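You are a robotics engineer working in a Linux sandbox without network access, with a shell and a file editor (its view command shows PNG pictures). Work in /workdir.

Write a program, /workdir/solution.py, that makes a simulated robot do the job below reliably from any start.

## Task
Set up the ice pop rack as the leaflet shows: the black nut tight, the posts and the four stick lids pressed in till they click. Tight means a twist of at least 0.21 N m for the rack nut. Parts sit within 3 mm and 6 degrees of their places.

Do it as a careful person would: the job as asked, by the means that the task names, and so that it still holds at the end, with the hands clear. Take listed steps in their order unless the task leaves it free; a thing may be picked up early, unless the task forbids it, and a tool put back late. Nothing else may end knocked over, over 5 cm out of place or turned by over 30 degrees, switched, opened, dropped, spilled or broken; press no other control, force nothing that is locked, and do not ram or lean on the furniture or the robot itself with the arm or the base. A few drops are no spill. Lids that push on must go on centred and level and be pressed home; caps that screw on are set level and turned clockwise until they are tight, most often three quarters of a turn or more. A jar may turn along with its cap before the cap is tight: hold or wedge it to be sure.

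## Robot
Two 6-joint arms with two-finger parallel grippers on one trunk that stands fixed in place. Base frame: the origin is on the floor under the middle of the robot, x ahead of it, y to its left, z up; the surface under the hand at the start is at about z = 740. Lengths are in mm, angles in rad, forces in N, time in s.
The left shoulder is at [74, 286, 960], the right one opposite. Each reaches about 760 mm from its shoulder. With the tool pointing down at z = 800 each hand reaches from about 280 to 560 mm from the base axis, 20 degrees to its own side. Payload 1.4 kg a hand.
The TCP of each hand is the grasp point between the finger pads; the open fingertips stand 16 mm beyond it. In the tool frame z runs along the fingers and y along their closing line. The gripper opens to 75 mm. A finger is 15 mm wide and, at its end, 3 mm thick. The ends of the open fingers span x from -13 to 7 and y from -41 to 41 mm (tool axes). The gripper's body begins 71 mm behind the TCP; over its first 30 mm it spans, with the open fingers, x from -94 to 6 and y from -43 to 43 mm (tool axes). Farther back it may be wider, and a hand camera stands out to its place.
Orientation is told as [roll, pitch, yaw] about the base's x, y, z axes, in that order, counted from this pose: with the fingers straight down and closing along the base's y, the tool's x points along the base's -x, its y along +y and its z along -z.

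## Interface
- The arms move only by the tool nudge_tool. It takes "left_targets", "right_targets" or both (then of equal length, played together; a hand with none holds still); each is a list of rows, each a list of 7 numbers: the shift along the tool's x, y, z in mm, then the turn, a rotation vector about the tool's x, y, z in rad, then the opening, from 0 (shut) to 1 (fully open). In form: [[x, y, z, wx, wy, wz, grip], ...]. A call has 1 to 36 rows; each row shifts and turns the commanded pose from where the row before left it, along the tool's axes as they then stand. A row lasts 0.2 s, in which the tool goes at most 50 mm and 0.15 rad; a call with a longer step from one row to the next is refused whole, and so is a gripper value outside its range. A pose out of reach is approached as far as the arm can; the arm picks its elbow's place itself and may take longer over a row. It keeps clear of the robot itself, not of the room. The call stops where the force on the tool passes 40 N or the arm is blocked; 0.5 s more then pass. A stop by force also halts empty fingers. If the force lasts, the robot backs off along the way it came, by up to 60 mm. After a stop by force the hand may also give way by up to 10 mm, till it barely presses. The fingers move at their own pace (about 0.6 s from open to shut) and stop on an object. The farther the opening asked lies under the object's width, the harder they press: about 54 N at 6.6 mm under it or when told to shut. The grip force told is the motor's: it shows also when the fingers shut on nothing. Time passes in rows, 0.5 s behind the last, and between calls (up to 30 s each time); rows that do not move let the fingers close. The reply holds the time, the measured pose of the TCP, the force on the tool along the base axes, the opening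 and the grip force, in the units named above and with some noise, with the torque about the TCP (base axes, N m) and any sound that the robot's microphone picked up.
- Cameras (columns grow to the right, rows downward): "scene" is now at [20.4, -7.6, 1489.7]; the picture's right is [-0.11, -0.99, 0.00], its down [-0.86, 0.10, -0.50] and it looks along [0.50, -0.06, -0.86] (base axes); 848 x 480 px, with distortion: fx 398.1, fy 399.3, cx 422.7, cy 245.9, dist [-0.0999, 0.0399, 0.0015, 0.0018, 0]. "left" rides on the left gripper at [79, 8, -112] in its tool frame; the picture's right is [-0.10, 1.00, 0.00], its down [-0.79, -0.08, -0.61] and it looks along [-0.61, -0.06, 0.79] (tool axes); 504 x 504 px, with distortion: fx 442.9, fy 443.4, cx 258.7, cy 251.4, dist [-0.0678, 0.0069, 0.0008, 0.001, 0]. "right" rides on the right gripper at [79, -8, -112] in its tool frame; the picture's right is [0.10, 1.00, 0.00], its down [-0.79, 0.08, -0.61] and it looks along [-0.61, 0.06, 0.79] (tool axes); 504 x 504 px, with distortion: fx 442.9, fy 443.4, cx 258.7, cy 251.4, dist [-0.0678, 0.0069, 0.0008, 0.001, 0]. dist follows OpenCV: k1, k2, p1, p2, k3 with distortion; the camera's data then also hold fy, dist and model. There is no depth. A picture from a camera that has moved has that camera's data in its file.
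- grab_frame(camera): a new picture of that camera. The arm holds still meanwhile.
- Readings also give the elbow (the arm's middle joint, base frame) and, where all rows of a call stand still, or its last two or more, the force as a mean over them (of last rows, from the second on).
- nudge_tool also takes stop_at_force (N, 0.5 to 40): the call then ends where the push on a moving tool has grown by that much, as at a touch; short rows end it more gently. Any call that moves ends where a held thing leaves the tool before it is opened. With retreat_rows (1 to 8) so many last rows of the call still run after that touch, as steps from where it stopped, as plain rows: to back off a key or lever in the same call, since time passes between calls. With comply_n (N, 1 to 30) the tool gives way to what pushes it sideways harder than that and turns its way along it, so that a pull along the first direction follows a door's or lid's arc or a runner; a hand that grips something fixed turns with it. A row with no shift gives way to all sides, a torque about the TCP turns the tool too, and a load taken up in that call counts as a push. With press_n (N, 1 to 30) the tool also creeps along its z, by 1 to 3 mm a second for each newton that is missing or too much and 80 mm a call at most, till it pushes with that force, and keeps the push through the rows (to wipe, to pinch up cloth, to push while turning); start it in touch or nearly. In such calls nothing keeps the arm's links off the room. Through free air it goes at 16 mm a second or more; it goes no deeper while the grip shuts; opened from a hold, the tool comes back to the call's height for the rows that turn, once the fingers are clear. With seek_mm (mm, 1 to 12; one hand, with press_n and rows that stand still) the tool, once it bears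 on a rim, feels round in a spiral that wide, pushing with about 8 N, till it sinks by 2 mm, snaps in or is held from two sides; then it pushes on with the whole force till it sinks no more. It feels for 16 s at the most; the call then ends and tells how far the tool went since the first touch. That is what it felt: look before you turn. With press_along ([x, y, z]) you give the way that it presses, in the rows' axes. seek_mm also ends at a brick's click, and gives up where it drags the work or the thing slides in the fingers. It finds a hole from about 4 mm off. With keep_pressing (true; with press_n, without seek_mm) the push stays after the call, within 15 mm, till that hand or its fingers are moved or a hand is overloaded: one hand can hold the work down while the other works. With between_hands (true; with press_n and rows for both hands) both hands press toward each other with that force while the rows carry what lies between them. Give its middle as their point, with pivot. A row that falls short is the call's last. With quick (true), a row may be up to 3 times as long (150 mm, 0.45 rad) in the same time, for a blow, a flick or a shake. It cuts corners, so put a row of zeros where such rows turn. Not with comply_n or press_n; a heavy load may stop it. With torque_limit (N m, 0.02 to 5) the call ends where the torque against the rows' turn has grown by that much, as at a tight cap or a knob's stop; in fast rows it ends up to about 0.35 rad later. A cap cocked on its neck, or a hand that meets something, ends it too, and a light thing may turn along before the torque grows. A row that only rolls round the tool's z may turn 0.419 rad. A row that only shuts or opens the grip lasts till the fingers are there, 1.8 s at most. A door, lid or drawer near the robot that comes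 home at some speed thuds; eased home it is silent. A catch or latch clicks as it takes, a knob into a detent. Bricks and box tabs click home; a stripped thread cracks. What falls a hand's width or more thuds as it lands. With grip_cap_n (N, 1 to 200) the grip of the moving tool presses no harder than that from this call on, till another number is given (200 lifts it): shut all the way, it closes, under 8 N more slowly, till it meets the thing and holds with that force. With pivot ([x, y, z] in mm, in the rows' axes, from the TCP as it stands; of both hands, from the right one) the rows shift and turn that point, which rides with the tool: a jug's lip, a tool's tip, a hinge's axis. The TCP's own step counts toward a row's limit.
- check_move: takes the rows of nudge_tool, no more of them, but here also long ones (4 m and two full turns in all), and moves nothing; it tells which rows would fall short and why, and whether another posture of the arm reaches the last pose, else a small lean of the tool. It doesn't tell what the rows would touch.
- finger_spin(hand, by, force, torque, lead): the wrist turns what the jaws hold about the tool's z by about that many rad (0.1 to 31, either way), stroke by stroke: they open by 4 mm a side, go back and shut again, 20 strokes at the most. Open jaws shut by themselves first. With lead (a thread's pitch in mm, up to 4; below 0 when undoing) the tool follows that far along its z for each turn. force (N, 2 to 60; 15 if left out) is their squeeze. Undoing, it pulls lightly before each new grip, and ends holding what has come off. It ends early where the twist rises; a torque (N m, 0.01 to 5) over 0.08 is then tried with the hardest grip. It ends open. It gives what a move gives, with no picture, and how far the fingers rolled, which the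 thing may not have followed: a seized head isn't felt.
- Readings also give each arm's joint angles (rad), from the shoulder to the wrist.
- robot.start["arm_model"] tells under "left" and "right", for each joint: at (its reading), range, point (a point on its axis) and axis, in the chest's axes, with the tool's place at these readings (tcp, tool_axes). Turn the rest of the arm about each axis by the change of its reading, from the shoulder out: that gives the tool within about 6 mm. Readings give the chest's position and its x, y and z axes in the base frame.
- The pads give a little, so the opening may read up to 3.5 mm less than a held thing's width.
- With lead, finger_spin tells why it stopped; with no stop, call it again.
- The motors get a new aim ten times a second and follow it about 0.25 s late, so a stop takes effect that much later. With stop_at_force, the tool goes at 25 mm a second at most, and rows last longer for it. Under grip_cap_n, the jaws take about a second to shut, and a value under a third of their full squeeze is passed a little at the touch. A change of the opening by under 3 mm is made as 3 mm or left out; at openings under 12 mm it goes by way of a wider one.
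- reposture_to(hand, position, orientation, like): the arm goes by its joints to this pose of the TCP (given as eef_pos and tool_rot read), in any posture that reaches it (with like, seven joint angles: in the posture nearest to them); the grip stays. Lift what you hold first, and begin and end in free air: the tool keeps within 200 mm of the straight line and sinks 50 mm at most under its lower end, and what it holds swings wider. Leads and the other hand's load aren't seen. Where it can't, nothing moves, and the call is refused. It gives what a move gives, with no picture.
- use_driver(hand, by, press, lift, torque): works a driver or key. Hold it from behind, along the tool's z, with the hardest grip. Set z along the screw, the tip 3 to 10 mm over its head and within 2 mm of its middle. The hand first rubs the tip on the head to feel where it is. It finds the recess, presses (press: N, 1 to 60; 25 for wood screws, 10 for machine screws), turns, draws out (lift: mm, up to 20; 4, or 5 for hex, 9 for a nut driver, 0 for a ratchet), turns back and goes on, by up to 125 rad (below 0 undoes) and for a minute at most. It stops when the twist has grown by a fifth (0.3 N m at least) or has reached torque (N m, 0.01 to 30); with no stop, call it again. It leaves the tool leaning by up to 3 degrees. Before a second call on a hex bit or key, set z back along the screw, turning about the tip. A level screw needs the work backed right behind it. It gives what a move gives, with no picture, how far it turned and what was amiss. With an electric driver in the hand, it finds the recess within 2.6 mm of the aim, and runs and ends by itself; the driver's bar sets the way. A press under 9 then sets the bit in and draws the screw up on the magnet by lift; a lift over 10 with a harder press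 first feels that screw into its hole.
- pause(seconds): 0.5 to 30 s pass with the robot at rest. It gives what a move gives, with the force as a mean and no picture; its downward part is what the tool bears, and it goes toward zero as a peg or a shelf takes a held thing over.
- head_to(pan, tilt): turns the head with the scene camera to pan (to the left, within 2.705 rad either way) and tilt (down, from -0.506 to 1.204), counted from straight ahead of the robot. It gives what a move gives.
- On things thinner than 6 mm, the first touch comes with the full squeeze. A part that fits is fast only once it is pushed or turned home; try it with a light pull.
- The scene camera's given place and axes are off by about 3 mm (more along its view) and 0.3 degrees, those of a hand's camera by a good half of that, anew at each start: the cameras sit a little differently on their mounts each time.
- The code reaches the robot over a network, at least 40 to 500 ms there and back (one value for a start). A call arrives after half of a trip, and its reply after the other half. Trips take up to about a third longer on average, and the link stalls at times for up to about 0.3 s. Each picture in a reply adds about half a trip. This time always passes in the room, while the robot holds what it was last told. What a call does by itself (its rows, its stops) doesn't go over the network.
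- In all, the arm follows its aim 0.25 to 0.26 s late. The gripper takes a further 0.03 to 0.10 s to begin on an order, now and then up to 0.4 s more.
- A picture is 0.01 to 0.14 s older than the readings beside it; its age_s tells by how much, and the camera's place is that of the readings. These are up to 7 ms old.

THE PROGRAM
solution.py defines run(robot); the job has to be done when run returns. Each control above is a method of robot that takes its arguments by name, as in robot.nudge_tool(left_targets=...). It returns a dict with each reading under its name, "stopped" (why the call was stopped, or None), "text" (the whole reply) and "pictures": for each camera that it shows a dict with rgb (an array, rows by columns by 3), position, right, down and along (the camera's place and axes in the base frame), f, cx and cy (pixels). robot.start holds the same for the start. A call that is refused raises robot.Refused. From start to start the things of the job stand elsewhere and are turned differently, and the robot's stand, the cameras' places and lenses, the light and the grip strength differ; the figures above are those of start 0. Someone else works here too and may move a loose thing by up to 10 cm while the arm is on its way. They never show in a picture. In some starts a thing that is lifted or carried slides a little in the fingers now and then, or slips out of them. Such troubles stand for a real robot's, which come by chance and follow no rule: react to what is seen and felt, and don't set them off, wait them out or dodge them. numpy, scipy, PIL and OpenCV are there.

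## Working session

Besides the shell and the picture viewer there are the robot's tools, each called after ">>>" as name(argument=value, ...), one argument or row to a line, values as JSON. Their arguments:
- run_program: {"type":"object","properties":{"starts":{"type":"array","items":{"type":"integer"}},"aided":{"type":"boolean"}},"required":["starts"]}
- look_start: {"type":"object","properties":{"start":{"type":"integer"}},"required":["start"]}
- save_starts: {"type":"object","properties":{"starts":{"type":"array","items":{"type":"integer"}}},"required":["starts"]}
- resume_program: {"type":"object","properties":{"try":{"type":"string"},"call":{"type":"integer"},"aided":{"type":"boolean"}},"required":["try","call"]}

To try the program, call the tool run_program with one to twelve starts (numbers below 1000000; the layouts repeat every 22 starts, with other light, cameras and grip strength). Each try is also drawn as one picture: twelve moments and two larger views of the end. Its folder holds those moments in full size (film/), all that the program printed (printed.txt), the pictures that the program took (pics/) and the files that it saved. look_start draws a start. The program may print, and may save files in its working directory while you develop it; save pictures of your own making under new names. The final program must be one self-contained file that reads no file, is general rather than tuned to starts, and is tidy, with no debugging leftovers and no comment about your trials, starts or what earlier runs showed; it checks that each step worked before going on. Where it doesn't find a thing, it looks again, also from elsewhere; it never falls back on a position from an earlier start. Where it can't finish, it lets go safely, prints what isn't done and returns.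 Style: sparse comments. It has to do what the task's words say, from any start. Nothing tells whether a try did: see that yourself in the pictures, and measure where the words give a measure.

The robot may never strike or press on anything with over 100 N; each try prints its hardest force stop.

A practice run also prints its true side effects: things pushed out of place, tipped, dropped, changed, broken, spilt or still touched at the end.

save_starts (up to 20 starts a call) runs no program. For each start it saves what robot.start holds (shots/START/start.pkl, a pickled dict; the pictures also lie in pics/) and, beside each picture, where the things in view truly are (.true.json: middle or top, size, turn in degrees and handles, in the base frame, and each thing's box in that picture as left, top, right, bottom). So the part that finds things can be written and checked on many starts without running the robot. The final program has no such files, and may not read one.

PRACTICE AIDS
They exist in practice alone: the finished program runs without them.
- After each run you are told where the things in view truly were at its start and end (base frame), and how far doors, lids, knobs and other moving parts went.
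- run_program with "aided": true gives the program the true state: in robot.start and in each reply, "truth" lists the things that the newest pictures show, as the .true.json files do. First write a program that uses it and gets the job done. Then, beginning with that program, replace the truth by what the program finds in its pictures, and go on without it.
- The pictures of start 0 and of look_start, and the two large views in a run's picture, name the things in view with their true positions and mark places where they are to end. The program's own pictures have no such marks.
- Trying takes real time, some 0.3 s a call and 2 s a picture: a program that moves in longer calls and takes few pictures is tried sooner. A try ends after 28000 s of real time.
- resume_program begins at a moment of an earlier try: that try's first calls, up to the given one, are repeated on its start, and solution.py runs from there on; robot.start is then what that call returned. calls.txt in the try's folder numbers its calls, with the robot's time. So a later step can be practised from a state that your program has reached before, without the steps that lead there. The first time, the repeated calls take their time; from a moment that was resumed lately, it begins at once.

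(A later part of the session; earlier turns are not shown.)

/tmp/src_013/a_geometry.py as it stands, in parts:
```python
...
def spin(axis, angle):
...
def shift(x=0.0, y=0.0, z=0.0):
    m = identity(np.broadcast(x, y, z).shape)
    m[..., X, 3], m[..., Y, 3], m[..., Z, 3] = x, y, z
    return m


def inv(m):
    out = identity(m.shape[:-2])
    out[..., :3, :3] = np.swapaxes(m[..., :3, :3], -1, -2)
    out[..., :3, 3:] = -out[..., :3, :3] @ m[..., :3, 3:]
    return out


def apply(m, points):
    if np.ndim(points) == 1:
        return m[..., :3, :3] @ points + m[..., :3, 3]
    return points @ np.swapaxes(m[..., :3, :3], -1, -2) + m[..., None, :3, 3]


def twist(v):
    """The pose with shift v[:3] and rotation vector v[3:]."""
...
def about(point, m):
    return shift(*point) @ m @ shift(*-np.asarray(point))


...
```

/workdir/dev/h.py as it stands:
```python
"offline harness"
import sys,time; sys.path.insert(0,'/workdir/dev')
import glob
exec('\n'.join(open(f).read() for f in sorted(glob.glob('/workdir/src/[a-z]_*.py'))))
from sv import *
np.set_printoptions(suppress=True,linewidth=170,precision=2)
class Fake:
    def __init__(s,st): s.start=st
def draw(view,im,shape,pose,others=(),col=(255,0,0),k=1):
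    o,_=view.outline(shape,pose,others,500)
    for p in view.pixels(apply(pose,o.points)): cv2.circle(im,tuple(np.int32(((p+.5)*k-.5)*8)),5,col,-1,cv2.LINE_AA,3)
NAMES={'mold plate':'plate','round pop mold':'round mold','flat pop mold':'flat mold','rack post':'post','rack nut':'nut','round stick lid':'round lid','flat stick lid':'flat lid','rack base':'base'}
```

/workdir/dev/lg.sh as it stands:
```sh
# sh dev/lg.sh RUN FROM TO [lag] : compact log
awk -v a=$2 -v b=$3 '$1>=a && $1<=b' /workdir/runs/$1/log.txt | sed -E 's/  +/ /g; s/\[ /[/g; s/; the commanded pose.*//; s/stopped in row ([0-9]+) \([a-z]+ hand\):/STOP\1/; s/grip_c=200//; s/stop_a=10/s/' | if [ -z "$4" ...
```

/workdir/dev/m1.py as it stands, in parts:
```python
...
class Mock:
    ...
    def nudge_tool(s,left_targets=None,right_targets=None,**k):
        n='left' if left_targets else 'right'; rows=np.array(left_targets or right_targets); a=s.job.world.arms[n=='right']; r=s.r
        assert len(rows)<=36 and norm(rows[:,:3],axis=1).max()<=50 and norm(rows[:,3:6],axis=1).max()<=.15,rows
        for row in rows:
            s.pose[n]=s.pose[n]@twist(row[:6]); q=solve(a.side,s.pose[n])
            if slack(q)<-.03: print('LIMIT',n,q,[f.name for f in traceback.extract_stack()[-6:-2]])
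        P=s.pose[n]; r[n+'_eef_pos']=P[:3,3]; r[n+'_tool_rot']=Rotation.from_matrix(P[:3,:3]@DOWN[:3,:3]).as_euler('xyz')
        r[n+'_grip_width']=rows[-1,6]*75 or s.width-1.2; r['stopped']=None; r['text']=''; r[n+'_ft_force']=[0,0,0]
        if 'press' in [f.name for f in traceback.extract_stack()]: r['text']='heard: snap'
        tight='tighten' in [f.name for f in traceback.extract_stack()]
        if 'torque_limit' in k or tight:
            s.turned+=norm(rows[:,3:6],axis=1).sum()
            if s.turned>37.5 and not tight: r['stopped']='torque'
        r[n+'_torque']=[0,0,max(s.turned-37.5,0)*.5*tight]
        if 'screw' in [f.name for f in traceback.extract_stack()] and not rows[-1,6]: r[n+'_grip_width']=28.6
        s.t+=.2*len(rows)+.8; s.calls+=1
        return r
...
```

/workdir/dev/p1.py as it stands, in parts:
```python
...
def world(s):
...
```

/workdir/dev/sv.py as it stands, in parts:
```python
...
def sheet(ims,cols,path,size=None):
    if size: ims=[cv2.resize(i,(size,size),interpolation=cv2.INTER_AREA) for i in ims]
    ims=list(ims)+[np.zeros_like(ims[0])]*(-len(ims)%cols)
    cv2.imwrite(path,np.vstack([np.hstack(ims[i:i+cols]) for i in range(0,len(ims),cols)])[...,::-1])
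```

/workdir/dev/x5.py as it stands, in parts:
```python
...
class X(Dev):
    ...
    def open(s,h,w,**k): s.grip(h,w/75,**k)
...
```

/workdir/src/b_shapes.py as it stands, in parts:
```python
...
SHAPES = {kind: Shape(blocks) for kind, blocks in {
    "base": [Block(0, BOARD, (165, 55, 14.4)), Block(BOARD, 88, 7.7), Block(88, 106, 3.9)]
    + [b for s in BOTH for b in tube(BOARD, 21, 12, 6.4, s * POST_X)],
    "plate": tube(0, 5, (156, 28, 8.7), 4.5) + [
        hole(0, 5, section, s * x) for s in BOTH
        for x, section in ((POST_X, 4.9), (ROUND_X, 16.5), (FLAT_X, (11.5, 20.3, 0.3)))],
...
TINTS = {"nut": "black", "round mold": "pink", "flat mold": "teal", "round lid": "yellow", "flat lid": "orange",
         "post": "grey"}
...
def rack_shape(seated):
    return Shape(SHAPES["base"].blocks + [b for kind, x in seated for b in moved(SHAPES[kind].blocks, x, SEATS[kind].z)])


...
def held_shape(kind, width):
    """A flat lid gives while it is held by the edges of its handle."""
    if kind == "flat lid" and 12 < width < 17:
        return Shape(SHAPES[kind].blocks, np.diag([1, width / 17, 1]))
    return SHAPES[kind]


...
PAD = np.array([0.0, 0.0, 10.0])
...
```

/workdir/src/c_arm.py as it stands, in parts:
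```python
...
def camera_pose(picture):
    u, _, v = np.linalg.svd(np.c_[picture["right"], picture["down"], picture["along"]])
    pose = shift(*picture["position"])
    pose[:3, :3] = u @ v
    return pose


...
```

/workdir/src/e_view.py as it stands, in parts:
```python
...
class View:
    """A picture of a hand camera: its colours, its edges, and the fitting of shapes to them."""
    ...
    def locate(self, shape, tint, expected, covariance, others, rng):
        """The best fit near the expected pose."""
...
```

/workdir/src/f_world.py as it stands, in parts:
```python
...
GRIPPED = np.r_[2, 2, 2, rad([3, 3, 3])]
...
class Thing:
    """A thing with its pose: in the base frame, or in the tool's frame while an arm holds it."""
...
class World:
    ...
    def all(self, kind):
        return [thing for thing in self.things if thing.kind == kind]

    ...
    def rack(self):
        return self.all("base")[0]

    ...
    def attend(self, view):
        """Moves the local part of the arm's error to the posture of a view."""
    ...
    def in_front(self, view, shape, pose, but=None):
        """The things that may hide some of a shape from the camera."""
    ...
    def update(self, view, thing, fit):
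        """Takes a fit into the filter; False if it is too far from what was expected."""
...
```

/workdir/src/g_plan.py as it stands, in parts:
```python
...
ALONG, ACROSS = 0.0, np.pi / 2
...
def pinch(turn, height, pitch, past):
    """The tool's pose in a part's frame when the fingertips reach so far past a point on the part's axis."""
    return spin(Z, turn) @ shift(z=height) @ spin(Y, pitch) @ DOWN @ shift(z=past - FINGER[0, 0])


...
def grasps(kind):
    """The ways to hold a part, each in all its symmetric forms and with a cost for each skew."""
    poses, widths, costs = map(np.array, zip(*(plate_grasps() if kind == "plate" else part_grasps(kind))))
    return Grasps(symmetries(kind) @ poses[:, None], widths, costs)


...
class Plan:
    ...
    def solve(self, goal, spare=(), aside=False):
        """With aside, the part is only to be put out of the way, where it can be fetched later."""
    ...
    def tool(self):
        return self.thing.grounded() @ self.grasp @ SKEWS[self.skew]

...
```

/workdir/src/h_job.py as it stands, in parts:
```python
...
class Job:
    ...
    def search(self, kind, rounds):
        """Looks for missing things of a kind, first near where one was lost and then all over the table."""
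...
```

View /tmp/m.png

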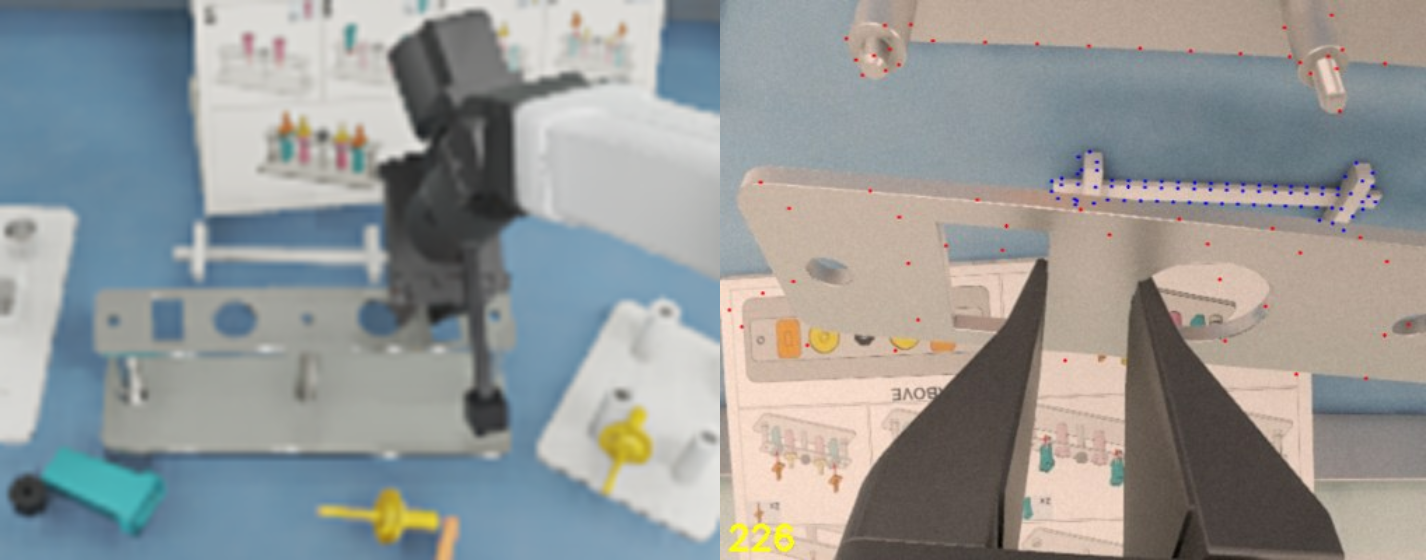

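```bash
cd /workdir; cat runs/016_start5/pics/$(ls runs/016_start5/pics | grep json | sed -n 8p) | head -c 900; echo; grep -c grab_frame runs/016_start5/calls.txt; ls runs/016_start5/pics/*.png | wc -l; cat dev/sv.py | head -30; ls runs/016_start5/*.pkl; cat runs/016_start5/printed.txt | tail -20 | cut -c1-300
```

```text
{"position": [253.7, 178.2, 1271.1], "right": [-0.8163, 0.2351, -0.5277], "down": [0.0611, 0.9435, 0.3256], "along": [0.5744, 0.2336, -0.7845], "f": 442.9, "cx": 258.7, "cy": 251.4, "fy": 443.4, "dist": [-0.0678, 0.0069, 0.0008, 0.001, 0], "model": "radial", "age_s": 0.029}
101
104
import pickle,glob,cv2,numpy as np
def survey(s):
    st,log=pickle.load(open(glob.glob(f'/workdir/runs/01[01]_start{s}/survey.pkl')[0],'rb'))
    for p in list(st['pictures'].values())+[l['pic'] for l in log]: p['rgb']=cv2.imdecode(p['rgb'],1)
    return st,log
def truths(s):
    st,log=survey(s); out={}
    for tr in [st['truth']]+[l['truth'] for l in log]:
        for t in (tr['things'] if isinstance(tr,dict) else tr): out[t['name'],tuple(t['centre'])]=t
    return sorted(out.values(),key=lambda t:t['name'])
def sheet(ims,cols,path,size=None):
    if size: ims=[cv2.resize(i,(size,size),interpolation=cv2.INTER_AREA) for i in ims]
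    ims=list(ims)+[np.zeros_like(ims[0])]*(-len(ims)%cols)
    cv2.imwrite(path,np.vstack([np.hstack(ims[i:i+cols]) for i in range(0,len(ims),cols)])[...,::-1])
runs/016_start5/state_0026.pkl
runs/016_start5/state_0116.pkl
runs/016_start5/state_0143.pkl
runs/016_start5/state_0341.pkl
runs/016_start5/state_0423.pkl
runs/016_start5/state_0449.pkl
Not done: plate, nut, round mold, round mold, flat mold, flat mold, round lid, round lid, flat lid, flat lid (the plate cannot be brought to its place).
```

```bash
cd /workdir; df -h . | tail -1; du -sh runs; cat > dev/rv.py <<'EOF'
"rebuild views of a run: job = load(run, state); v = view(job, run, call)"
from h import *
import json, re, os, pickle
def picmap(run):
    calls=[int(l.split()[0]) for l in open(f'/workdir/runs/{run}/calls.txt') if 'grab_frame' in l]
    files=sorted(f for f in glob.glob(f'/workdir/runs/{run}/pics/*.png') if '/000_' not in f)
    assert len(calls)==len(files),(len(calls),len(files))
    return dict(zip(calls,files))
def picture(f):
    p=json.load(open(f[:-3]+'json')); p['rgb']=cv2.imread(f)[...,::-1].copy(); return p
def width(run,call,name):
    w=75.
    for l in open(f'/workdir/runs/{run}/log.txt'):
        m=re.match(r'\s*(\d+) +\S+ +- (.) .* w ([\d.]+)',l)
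        if m and int(m[1])<call and m[2]==name[0]: w=float(m[3])
    return w
def load(run,call,pre='state'):
    st=pickle.load(open(f'/workdir/runs/{run}/{pre}_{call:04d}.pkl','rb'))
    start={'pictures':{n:picture(f'/workdir/runs/{run}/pics/000_{n}.png') for n in ('left','right')}}
    for n in ('left','right'): start.update({n+'_eef_pos':[300,0,950],n+'_tool_rot':[0,0,0],n+'_ft_force':[0,0,0],n+'_torque':[0,0,0],n+'_grip_width':75})
    job=Job(Fake(start)); w=job.world
    for a,d in zip(w.arms,st['arms']): a.__dict__.update(d)
    w.covariance,w.seated,w.lost=np.float64(st['cov']),st['seated'],st['lost']
    if 'scenery' in st: w.scenery=np.float32(st['scenery'])+740
    w.things=[Thing(*t[:3]) for t in st['things']]
    for t,rec in zip(w.things,st['things']):
        if len(rec)>3 and rec[3]: t.holder=w.arms[rec[3]=='right']; t.holder.held=t
    if w.things: w.rack.shape=rack_shape(w.seated)
    return job
def view(job,run,call):
    f=picmap(run)[call]; p=picture(f); arm=job.world.arms['right' in f]
    arm.pose=camera_pose(p)@inv(arm.lens_mount@twist(np.mean(arm.lens_offsets,0))); arm.q=solve(arm.side,arm.pose); arm.width=width(run,call,arm.name)
    v=View(arm,p); v.rgb=p['rgb']; v.call=call; job.world.attend(v); return v
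def show(items,path='/tmp/m.png',cols=3):
    ims=[]
    for v,poses in items:
        im=v.rgb[:400].copy()
        for k,(shape,pose) in enumerate(poses): draw(v,im,shape,pose,col=[(255,0,0),(0,0,255),(0,200,0),(255,255,0)][k%4])
        cv2.putText(im,str(v.call),(5,392),0,.8,(255,255,0),2); ims.append(im)
    sheet(ims,min(cols,len(ims)),path)
EOF
cat > dev/r1.py <<'EOF'
from rv import *
run='016_start5'; job=load(run,143); w=job.world
plate=w.all('plate')[0]; print(plate.pose)
items=[]
for call in (155,157,162,226):
    v=view(job,run,call); arm=v.arm; tool=arm.tool(v.q)
    res=[]
    for pitch in np.arange(-1.2,1.2,.12):
      for turn in (-ACROSS,ACROSS):
        g=shift(x=80)@pinch(turn,2.5,pitch,5); pose=tool@inv(g)
        if apply(pose,np.zeros(3))[1]<tool[1,3]: continue
        f=v.locate(SHAPES['plate'],'solid',pose,np.diag((GRIPPED*1.5)**2),[],w.rng)
        res.append((f.score,f.share,pitch,turn,f.pose))
    res.sort(key=lambda r:-r[0])
    print(call,'tool',tool[:3,3],'toolz',tool[:3,2])
    for r in res[:4]: print('  %.2f %.2f p%.2f'%r[:3],r[4][:3,3],'z',r[4][:3,2],'in hand',(inv(tool)@r[4])[:3,3])
    items.append((v,[(SHAPES['plate'],res[0][4])]))
show(items,cols=2)
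EOF
cd dev; python r1.py
```

```text
/dev/vda        252G  2.9G   79G   4% /
1.4G	runs
[[ -0.01   1.     0.   676.01]
 [ -1.    -0.01   0.   -42.23]
 [  0.    -0.     1.   753.86]
 [  0.     0.     0.     1.  ]]
155 tool [ 663.18 -124.8   779.96] toolz [ 0.64 -0.02 -0.77]
  0.75 0.44 p-1.08 [667.26 -45.47 760.26] z [0.36 0.04 0.93] in hand [ 9.37 79.64 16.37]
  0.69 0.39 p-0.60 [670.17 -45.91 765.6 ] z [-0.01  0.04  1.  ] in hand [ 3.71 79.15 14.14]
  0.68 0.39 p-0.84 [670.   -45.92 765.72] z [-0.01  0.04  1.  ] in hand [ 3.77 79.13 13.93]
  0.68 0.40 p-0.48 [669.46 -44.78 765.82] z [-0.01  0.05  1.  ] in hand [ 4.12 80.27 13.49]
157 tool [ 512.32 -132.71  867.01] toolz [ 0.64 -0.01 -0.77]
  0.69 0.40 p-0.48 [524.35 -54.37 854.9 ] z [-0.24  0.05  0.97] in hand [ 3.31 78.39 16.5 ]
  0.69 0.42 p-0.36 [523.82 -50.18 855.13] z [-0.24  0.06  0.97] in hand [ 3.83 82.56 15.96]
  0.68 0.41 p-0.60 [524.53 -50.49 854.88] z [-0.24  0.06  0.97] in hand [ 3.43 82.27 16.6 ]
  0.68 0.40 p-0.72 [521.55 -54.38 855.95] z [-0.22  0.06  0.97] in hand [ 4.79 78.27 13.91]
162 tool [ 523.75 -130.95  861.8 ] toolz [ 0.46  0.1  -0.88]
  0.65 0.38 p0.36 [530.99 -49.7  860.39] z [-0.79 -0.02  0.61] in hand [-5.97 80.34 12.87]
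  0.61 0.40 p0.24 [530.56 -50.44 860.76] z [-0.74 -0.18  0.65] in hand [-5.76 79.65 12.27]
  0.60 0.44 p-0.36 [528.11 -48.36 850.9 ] z [-0.07 -0.02  1.  ] in hand [ 0.98 80.97 20.05]
  0.59 0.42 p-0.48 [523.49 -47.9  853.74] z [-0.04 -0.03  1.  ] in hand [ 3.76 81.9  15.45]
226 tool [ 511.75 -131.75  929.45] toolz [ 0.41  0.03 -0.91]
  0.78 0.43 p-0.48 [519.31 -50.28 919.99] z [-0.04 -0.06  1.  ] in hand [ 1.62 81.09 14.37]
  0.78 0.42 p-0.36 [519.25 -50.34 920.  ] z [-0.04 -0.06  1.  ] in hand [ 1.66 81.03 14.33]
  0.78 0.43 p-0.24 [519.26 -50.32 920.01] z [-0.04 -0.06  1.  ] in hand [ 1.66 81.04 14.33]
  0.78 0.43 p-0.60 [519.35 -50.2  919.95] z [-0.04 -0.06  1.  ] in hand [ 1.6  81.17 14.43]
```

View /tmp/m.png

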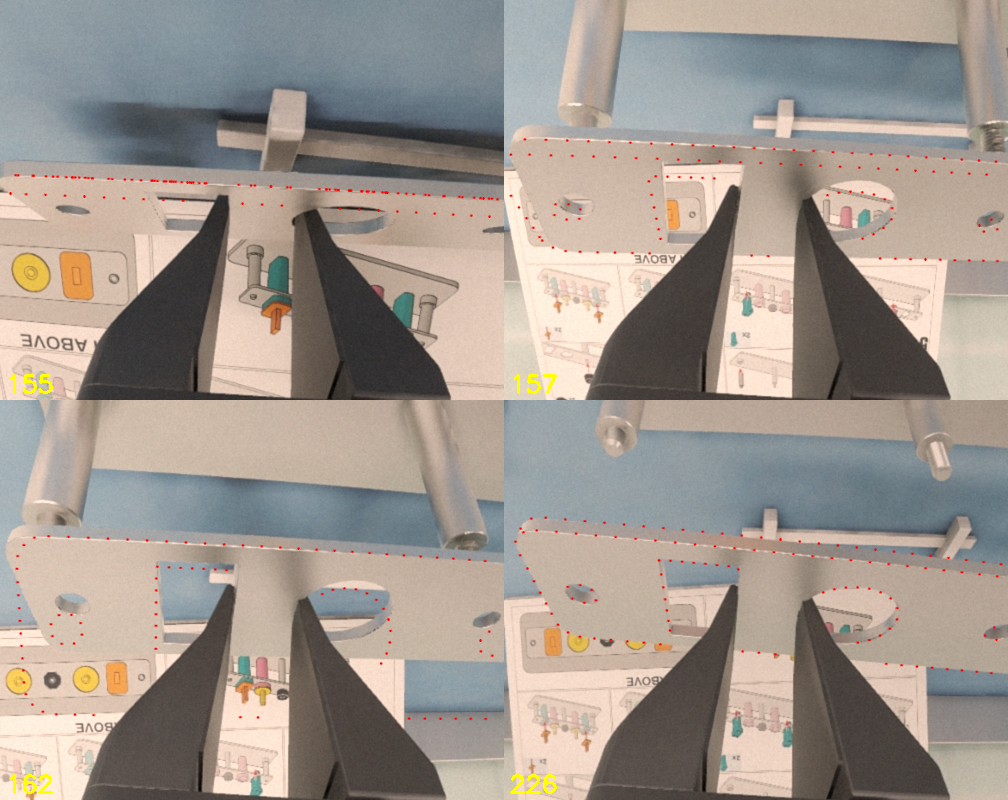

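```bash
cd /workdir; W=150 sh dev/lg.sh 016_start7 322 470 | grep -E "J\.|SETB|look|lose|regained|heard"; echo; W=150 sh dev/lg.sh 016_start10 380 425 | grep -E "J\.|SETB|look|lose|regained|heard"
```

```text
324 0.0 look 0.2s round lid 0.85 d0.8;
324 0.0 J.put round lid[326.5 -388.4 787. ] l109 right w14 pitch80 skew0 cost3.5
325 706.6 J.lower right base[411.2 6.4 839.9] l0
326 0.0 look 0.2s round lid 0.72 d0.6;
332 0.0 !! SETBACK the round lid has turned in the hand
334 0.0 look 0.2s round lid 0.75 d0.6;
334 0.0 J.put round lid[410.1 6.7 944.8] l1 right w14 pitch80 skew0 cost3.5
335 722.4 J.lower right base[411.2 6.3 839.9] l0
336 0.0 look 0.3s round lid 0.77 d0.1;
340 0.0 !! SETBACK the round lid has turned in the hand
341 732.3 J.set_down right
343 739.4 J.let_go right
343 739.4 W.lose round lid[281.2 26.9 762.7] l80
345 742.7 J.install round lid
345 742.7 J.scan (37, 3) 2
347 0.0 look 0.2s base 0.53 d0.6;
349 0.0 look 0.2s base 0.85 d1.1;
349 0.0 J.pick round lid[293.5 36.6 758.7] l111 left w14 pitch90 skew0 cost5.6
352 0.0 look 0.3s base 0.52 d2.5; round lid 0.87 d3.8;
360 0.0 look 0.2s base 0.66 d0.7; round lid 0.85 d1.1;
360 0.0 J.put round lid[296. 35. 784.9] l112 left w14 pitch90 skew0 cost5.6
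360 0.0 !! SETBACK there is no place for the round lid as it is held
362 0.0 look 0.3s base 0.68 d1.0; round lid 0.84 d0.4;
362 0.0 J.put round lid[294.7 35.4 874.7] l112 left w14 pitch90 skew0 cost5.6
362 0.0 !! SETBACK there is no place for the round lid as it is held
363 780.0 J.set_down left
365 790.1 J.let_go left
365 790.1 W.lose round lid[279.9 28. 761.3] l71
367 793.4 J.install round lid
367 793.4 J.scan (36, 3) 2
369 0.0 look 0.1s round lid 0.78 d2.8;
372 0.0 look 0.5s round lid 0.91 d2.6; BAD base 0.47/0.31
372 0.0 J.pick round lid[233.2 -230.3 763.6] l111 right w14 pitch80 skew7 cost11.7
374 0.0 look 0.1s round lid 0.87 d2.2;
381 0.0 look 0.2s round lid 0.82 d2.9;
381 0.0 J.put round lid[215.1 -225.6 787.6] l109 right w14 pitch80 skew7 cost11.7
382 833.6 J.lower right base[410.4 -101.6 839.9] l0
383 0.0 look 0.3s round lid 0.53 d1.8;
390 0.0 look 0.5s base 0.82 d1.3; BAD round lid 0.39/0.61
397 0.0 !! SETBACK the round lid has turned in the hand
399 0.0 look 0.3s round lid 0.54 d1.7;
399 0.0 J.put round lid[406.2 -109. 927.8] l5 right w14 pitch80 skew7 cost11.7
400 859.8 J.lower right base[411.6 5.7 839.9] l0
401 0.0 regained round lid [10.7 6.8 2.4] was 0.47
401 0.0 look 0.4s round lid 0.62 d12.9;
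403 0.0 look 0.2s round lid 0.63 d1.4;
407 0.0 !! SETBACK the round lid has turned in the hand
408 872.5 J.set_down right
410 879.9 J.let_go right
410 879.9 W.lose round lid[288.5 119.5 763.5] l73
412 883.1 J.survey
412 883.1 J.scan (462, 3) 12
415 0.0 look 0.3s base 0.84 d2.4; lid board 0.76 d2.6; flat lid 0.83 d2.5; flat lid 0.81 d2.6;
417 0.0 look 0.2s mold board 0.85 d1.2;
419 0.0 look 0.2s mold board 0.87 d0.3;
421 0.0 look 0.1s
423 0.0 look 0.2s base 0.55 d2.9; mold board 0.79 d2.8;
426 0.0 look 0.2s base 0.77 d0.1; mold board 0.65 d0.4; round lid 0.83 d0.4;
428 0.0 look 0.2s base 0.75 d2.2; lid board 0.55 d2.6; round lid 0.81 d2.1;
430 0.0 look 0.1s lid board 0.78 d1.0; flat lid 0.81 d1.4;
432 0.0 look 0.1s lid board 0.87 d0.6;
434 0.0 look 0.2s base 0.73 d2.0; lid board 0.75 d2.1;
436 0.0 look 0.2s base 0.85 d1.7; mold board 0.73 d2.8; round lid 0.81 d2.3;
438 0.0 look 0.2s lid board 0.53 d1.0; flat lid 0.84 d1.1; flat lid 0.88 d0.9;
438 0.0 J.install round lid
438 0.0 J.pick round lid[313.4 173. 759.3] l111 left w14 pitch90 skew0 cost9.1
441 0.0 look 0.3s base 0.56 d1.1; round lid 0.86 d3.8; round lid 0.74 d4.0;
449 0.0 look 0.2s round lid 0.84 d0.8; round lid 0.76 d1.2;
449 0.0 J.put round lid[310.7 169.1 784.6] l109 left w14 pitch90 skew0 cost9.1
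450 983.9 J.lower left base[410.8 -101.3 839.9] l0
454 0.0 !! SETBACK the round lid has turned in the hand
456 0.0 look 0.2s round lid 0.81 d0.1;
456 0.0 J.put round lid[409.7 -101. 944.3] l0 left w14 pitch90 skew0 cost9.1
457 997.6 J.lower left base[411.5 6.3 839.9] l0
458 0.0 look 0.2s round lid 0.64 d0.1;
464 0.0 look 0.3s base 0.64 d3.3;
470 1015.9 J.pick round lid[411.8 7.6 838.1] l0 right w14 pitch10 skew0 cost0.5

384 0.0 look 0.2s round lid 0.84 d1.2;
384 0.0 J.put round lid[204. -184.2 786.9] l108 right w14 pitch80 skew0 cost6.0
385 701.5 J.lower right base[368.8 105.5 840.1] l0
386 0.0 look 0.2s round lid 0.80 d0.3;
392 0.0 !! SETBACK the round lid has turned in the hand
394 0.0 look 0.2s round lid 0.85 d0.1;
394 0.0 J.put round lid[372.1 104.2 948. ] l0 right w14 pitch80 skew0 cost6.0
395 712.9 J.lower right base[368.8 105.5 840.1] l0
396 0.0 look 0.2s round lid 0.77 d0.1;
401 0.0 !! SETBACK the round lid has turned in the hand
402 721.5 J.set_down right
404 728.7 J.let_go right
404 728.7 W.lose round lid[250.3 -143.8 760.1] l78
406 731.5 J.install round lid
406 731.5 J.scan (32, 3) 2
408 0.0 look 0.2s base 0.80 d2.9;
410 0.0 look 0.2s base 0.50 d1.9; lid board 0.83 d1.0;
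410 0.0 J.pick round lid[249. -129.1 761.2] l112 left w14 pitch60 skew0 cost2.6
413 0.0 look 0.3s lid board 0.73 d2.2; round lid 0.69 d3.1;
421 0.0 look 0.3s lid board 0.71 d1.2; flat lid 0.78 d1.3; round lid 0.74 d1.2;
421 0.0 J.put round lid[248.6 -132.3 784.9] l107 left w14 pitch60 skew0 cost2.6
422 763.9 J.lower left base[369.1 106.7 840.1] l0
423 0.0 look 0.2s base 0.82 d0.2; mold board 0.76 d1.2;
```

```bash
cd /workdir/dev; cat > r2.py <<'EOF'
from rv import *
ims=[]
for run,calls in (('016_start7',(326,332,340)),('016_start7',(383,390,397)),('016_start10',(386,392,401))):
    pm=picmap(run)
    for c in calls:
        f=f'/workdir/runs/{run}/ov/{c:04d}.jpg'
        im=cv2.imread(f)[...,::-1].copy() if os.path.exists(f) else picture(pm[c])['rgb'][:400].copy()
        cv2.putText(im,str(c),(5,392),0,.8,(255,255,0),2); ims.append(im)
sheet(ims,3,'/tmp/m.png')
EOF
python r2.py;  W=170 sh lg.sh 016_start7 325 333 lag
```

```text
325 706.6 - r 31 at [398.8 7.5 931.4] lag [0.7 -1. 0.7] [0. -0.2 -0.6] F [0.2 -0.8 1.4] Tz -0.01 w 12.6 held [410.4 7.5 904.1] 
325 706.6 J.lower right base[411.2 6.4 839.9] l0
326 0.0 look 0.2s round lid 0.72 d0.6;
327 708.8 - r 3 at [399.1 7. 923.8] lag [0.2 -1.3 1.9] [0.3 -0.1 -0.6] F [0.6 0.2 1.4] Tz 0.01 w 12.6 held [411.9 6.7 896.8] 
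328 709.8 - r 1 at [399.1 5.9 925.2] lag [-0.4 -0.5 1.6] [0.1 0. -0.4] F [1.1 1.2 -1.3] Tz -0.02 w 12.6 held [411.8 5.7 898.2] 
329 710.9 - r 1 at [398.3 6.8 924.7] lag [-0.2 -0.7 1.8] [-0. 0.1 -0.3] F [0.6 -0.4 0.1] Tz -0.03 w 12.6 held [411. 6.6 897.7] 
330 712.7 - r 5 at [398. 6.2 915.4] lag [0.2 -0.2 1.4] [0.3 -0. -0.2] F [0.1 0.5 -0.5] Tz 0.02 w 12.6 held [410.7 5.7 888.4] s 
331 715.3 - r 9 at [398.1 7.1 881.8] lag [0.4 -0.9 0.9] [0.3 0. -0.3] F [-0.5 -0.9 0.1] Tz -0.01 w 12.6 held [410.7 6.7 854.7] s 
332 0.0 !! SETBACK the round lid has turned in the hand
333 718.6 - r 8 at [397.4 7.2 971.3] lag [-0. -1.5 2.7] [0.2 -0.1 -0.5] F [-0.4 0.4 -1.6] Tz 0.02 w 12.6 held [409.9 6.8 944.2] 
```

View /tmp/m.png

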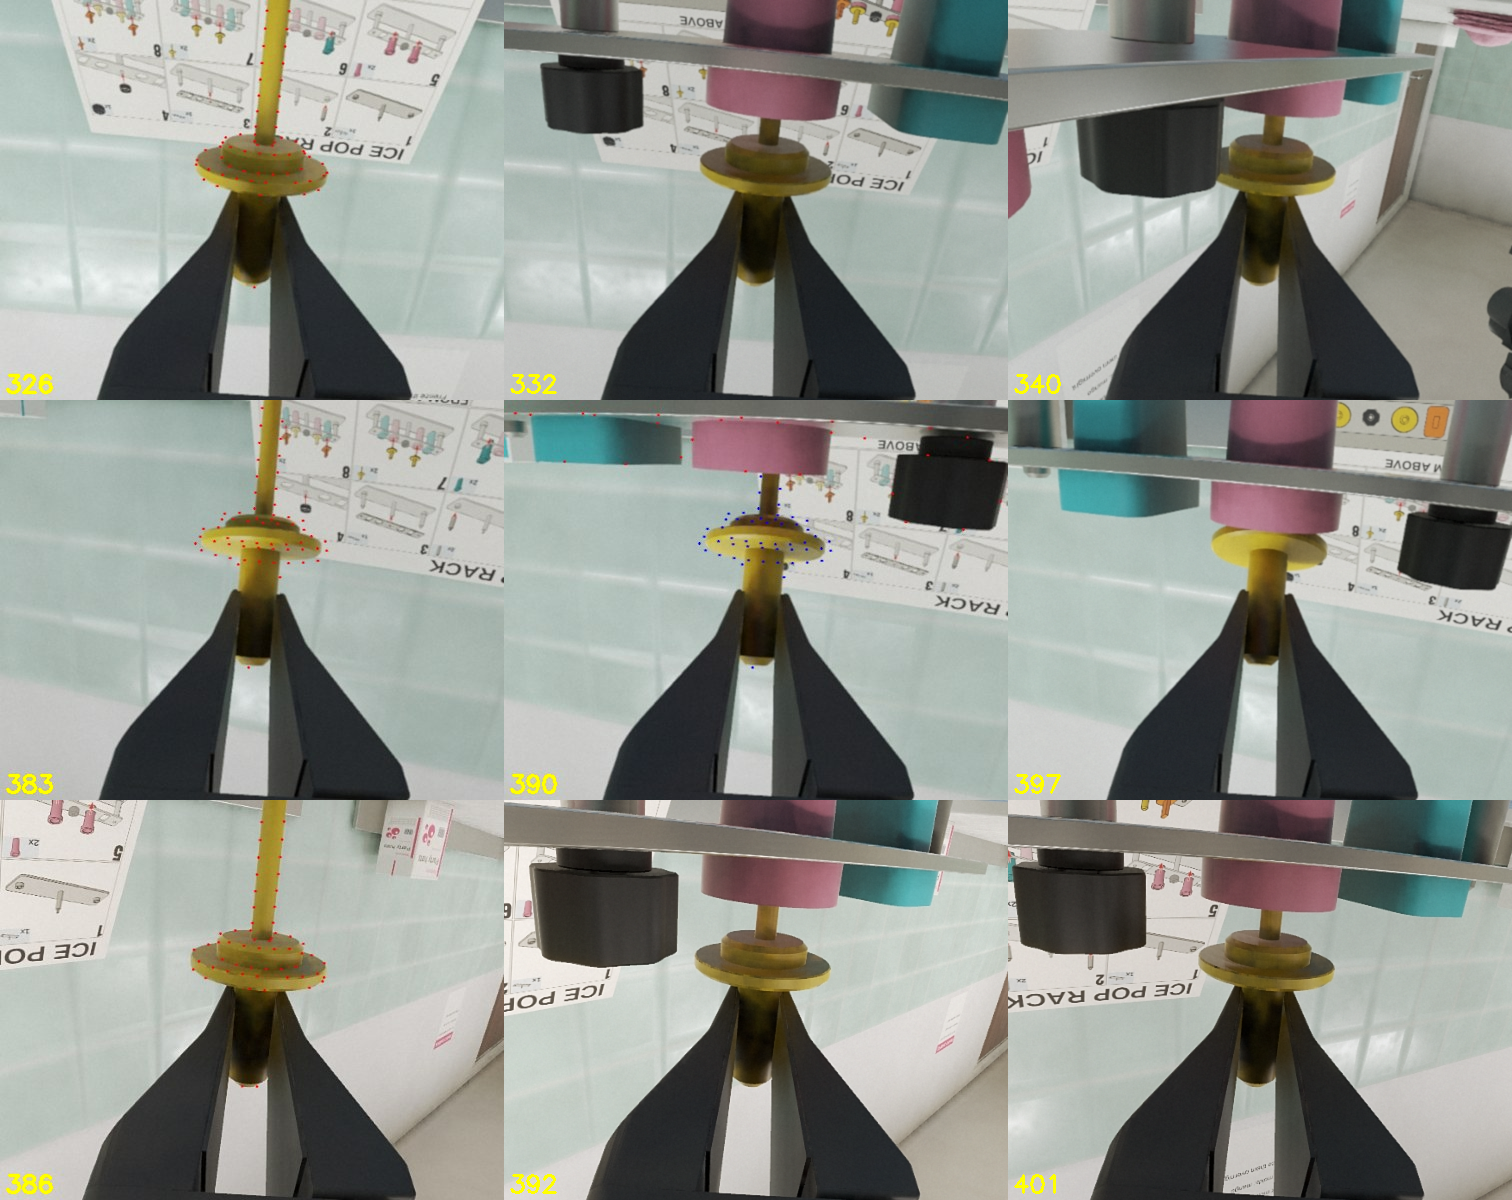

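```bash
cd /workdir/dev; cat par.sh; cat > r3.py <<'EOF'
"dataset of in-hand views with best poses by massive search"
from rv import *
def cases(run):
    held={}; kind=None
    for l in open(f'/workdir/runs/{run}/log.txt'):
        m=re.search(r'J\.pick ([a-z ]+)\[.* (left|right) w(\d+) pitch(\d+)',l)
        if m: kind,arm,w,pitch=m[1],m[2],int(m[3]),int(m[4]); n=0
        m=re.match(r'\s*(\d+) +\S+ +- (.) ',l)
        if m: held[m[2]]='held' in l; last=m[2]
        m=re.match(r'\s*(\d+) +\S+ +(look|!! SETBACK.*turned)',l)
        if m and kind and held.get(arm[0]) and last==arm[0]:
            s=re.search(kind+r' (\d\.\d\d)',l); n+=1
            if n<=3: yield int(m[1]),kind,w,pitch,float(s[1]) if s else 0
out=[]
for run in sys.argv[2:]:
    states=sorted(int(f[-8:-4]) for f in glob.glob(f'/workdir/runs/{run}/state_*.pkl'))
    for call,kind,w,pitch,online in cases(run):
        job=load(run,max(s for s in states if s<=call)); W=job.world
        v=view(job,run,call); arm=v.arm; tool=arm.tool(v.q); g=grasps(kind); shape=held_shape(kind,round(arm.width*5)/5)
        ps=np.degrees(np.arccos(-g.poses[:,0,2,2])); res=[]
        for c in np.nonzero((np.abs(g.widths-w)<.6)&(np.abs(ps-pitch)<1))[0]:
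            pose=tool@inv(g.poses[c,0]); others=W.in_front(v,shape,pose); others=[o for o in others if o[0] is W.rack.shape]
            for a in (-.25,0,.25):
                f=v.locate(shape,TINTS.get(kind,'solid'),tool@about(PAD,spin(Y,a))@inv(g.poses[c,0]),np.diag((GRIPPED*1.5)**2),others,W.rng); res.append((f.score*min(1,f.share/.3),f))
        for k in range(3):
            res.sort(key=lambda r:-r[0])
            f=v.locate(shape,TINTS.get(kind,'solid'),res[0][1].pose,np.diag((GRIPPED*1.2)**2),others,W.rng); res.append((f.score*min(1,f.share/.3),f))
        f=max(res,key=lambda r:r[0])[1]
        out.append(dict(run=run,call=call,state=max(s for s in states if s<=call),kind=kind,w=w,pitch=pitch,online=online,score=f.score,share=f.share,seen=v.into@f.pose))
        if f.score-online>.07: print(run,call,kind,w,pitch,'online %.2f best %.2f share %.2f'%(online,f.score,f.share),flush=True)
pickle.dump(out,open(f'held{sys.argv[1]}.pkl','wb')); print(len(out))
EOF
export OMP_NUM_THREADS=1 OPENBLAS_NUM_THREADS=1; (time python r3.py 0 016_start4 016_start5 016_start6 016_start7 013_start2 > o0.txt 2>&1) & python r3.py 1 016_start8 016_start9 016_start10 016_start11 013_start3 > o1.txt 2>&1; wait; cat o0.txt o1.txt
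```

```text
export OMP_NUM_THREADS=1 OPENBLAS_NUM_THREADS=1
python $1 0 1 2 3 4 5 6 7 8 9 > o0.txt 2>&1 & python $1 10 11 12 13 14 15 16 17 18 19 > o1.txt 2>&1; wait; cat o0.txt o1.txt
016_start6 409 plate 23 25 online 0.65 best 0.79 share 0.41
016_start6 411 plate 23 25 online 0.63 best 0.75 share 0.42
016_start6 723 round lid 6 130 online 0.00 best 0.08 share 0.30
016_start6 726 round lid 6 130 online 0.00 best 0.08 share 0.29
016_start6 814 flat lid 8 40 online 0.58 best 0.88 share 0.73
016_start7 55 post 18 30 online 0.57 best 0.69 share 0.54
016_start7 101 plate 23 25 online 0.67 best 0.83 share 0.42
016_start7 107 plate 23 25 online 0.56 best 0.82 share 0.42
016_start7 280 flat mold 47 40 online 0.81 best 0.88 share 0.72
016_start7 332 round lid 14 80 online 0.00 best 0.43 share 0.50
016_start7 383 round lid 14 80 online 0.53 best 0.78 share 0.72
016_start7 454 round lid 14 90 online 0.00 best 0.41 share 0.41
016_start7 530 round lid 14 60 online 0.72 best 0.81 share 0.20
016_start7 532 round lid 14 60 online 0.81 best 0.92 share 0.19
013_start2 59 post 18 10 online 0.61 best 0.68 share 0.42
013_start2 110 plate 23 25 online 0.63 best 0.74 share 0.42
013_start2 113 plate 23 25 online 0.57 best 0.78 share 0.44
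013_start2 438 flat lid 18 70 online 0.83 best 0.92 share 0.27
013_start2 440 flat lid 18 70 online 0.78 best 0.89 share 0.26
013_start2 455 flat lid 18 20 online 0.80 best 0.93 share 0.64
013_start2 462 flat lid 18 20 online 0.68 best 0.89 share 0.48
013_start2 524 flat lid 18 80 online 0.68 best 0.93 share 0.67
013_start2 526 flat lid 18 80 online 0.66 best 0.92 share 0.68
163
016_start8 62 post 18 10 online 0.60 best 0.73 share 0.37
016_start8 69 post 18 10 online 0.62 best 0.71 share 0.45
016_start8 123 round lid 14 70 online 0.82 best 0.91 share 0.19
016_start8 204 plate 23 25 online 0.73 best 0.81 share 0.44
016_start10 219 round mold 40 80 online 0.79 best 0.86 share 0.60
016_start10 332 round lid 14 60 online 0.65 best 0.88 share 0.17
016_start10 392 round lid 14 80 online 0.00 best 0.48 share 0.50
016_start10 421 round lid 14 60 online 0.74 best 0.81 share 0.15
016_start10 423 round lid 14 60 online 0.00 best 0.77 share 0.16
016_start10 430 round lid 14 60 online 0.00 best 0.82 share 0.17
016_start11 81 plate 23 25 online 0.61 best 0.77 share 0.42
013_start3 114 plate 23 25 online 0.70 best 0.82 share 0.42
013_start3 119 plate 23 25 online 0.63 best 0.82 share 0.43
013_start3 146 nut 29 20 online 0.47 best 0.55 share 0.62
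013_start3 308 round lid 14 60 online 0.00 best 0.41 share 0.25
013_start3 365 round lid 6 110 online 0.00 best 0.08 share 0.67
013_start3 383 round lid 14 60 online 0.00 best 0.90 share 0.16
013_start3 388 round lid 14 60 online 0.00 best 0.75 share 0.16
013_start3 431 flat lid 18 80 online 0.67 best 0.91 share 0.70
013_start3 433 flat lid 18 80 online 0.63 best 0.87 share 0.71
013_start3 499 flat lid 18 80 online 0.68 best 0.93 share 0.67
013_start3 501 flat lid 18 80 online 0.64 best 0.94 share 0.67
013_start3 524 flat lid 18 20 online 0.69 best 0.90 share 0.48
197
real	4m31.425s
user	4m23.745s
sys	0m0.854s
```

```bash
cd /workdir/dev; cat > r4.py <<'EOF'
from rv import *
D=pickle.load(open('held0.pkl','rb'))+pickle.load(open('held1.pkl','rb'))
ims=[]
for a in sys.argv[1:]:
    run,call=a.split(':'); d=[d for d in D if d['run'].endswith(run) and d['call']==int(call)][0]
    job=load(d['run'],d['state']); v=view(job,d['run'],d['call']); im=v.rgb[:400].copy()
    draw(v,im,held_shape(d['kind'],round(v.arm.width*5)/5),v.camera@d['seen'],col=(0,160,0))
    f=f"/workdir/runs/{d['run']}/ov/{d['call']:04d}.jpg"
    ims+=[cv2.imread(f)[...,::-1] if os.path.exists(f) else im*0,im]
sheet(ims,4,'/tmp/m.png'); 
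im=cv2.imread('/tmp/m.png'); cv2.imwrite('/tmp/m.png',cv2.resize(im,None,fx=.85,fy=.85,interpolation=cv2.INTER_AREA))
EOF
python r4.py 6_start7:107 6_start6:409 6_start11:81 6_start6:814 6_start6:723 6_start7:55
```

```text
(no output)
```

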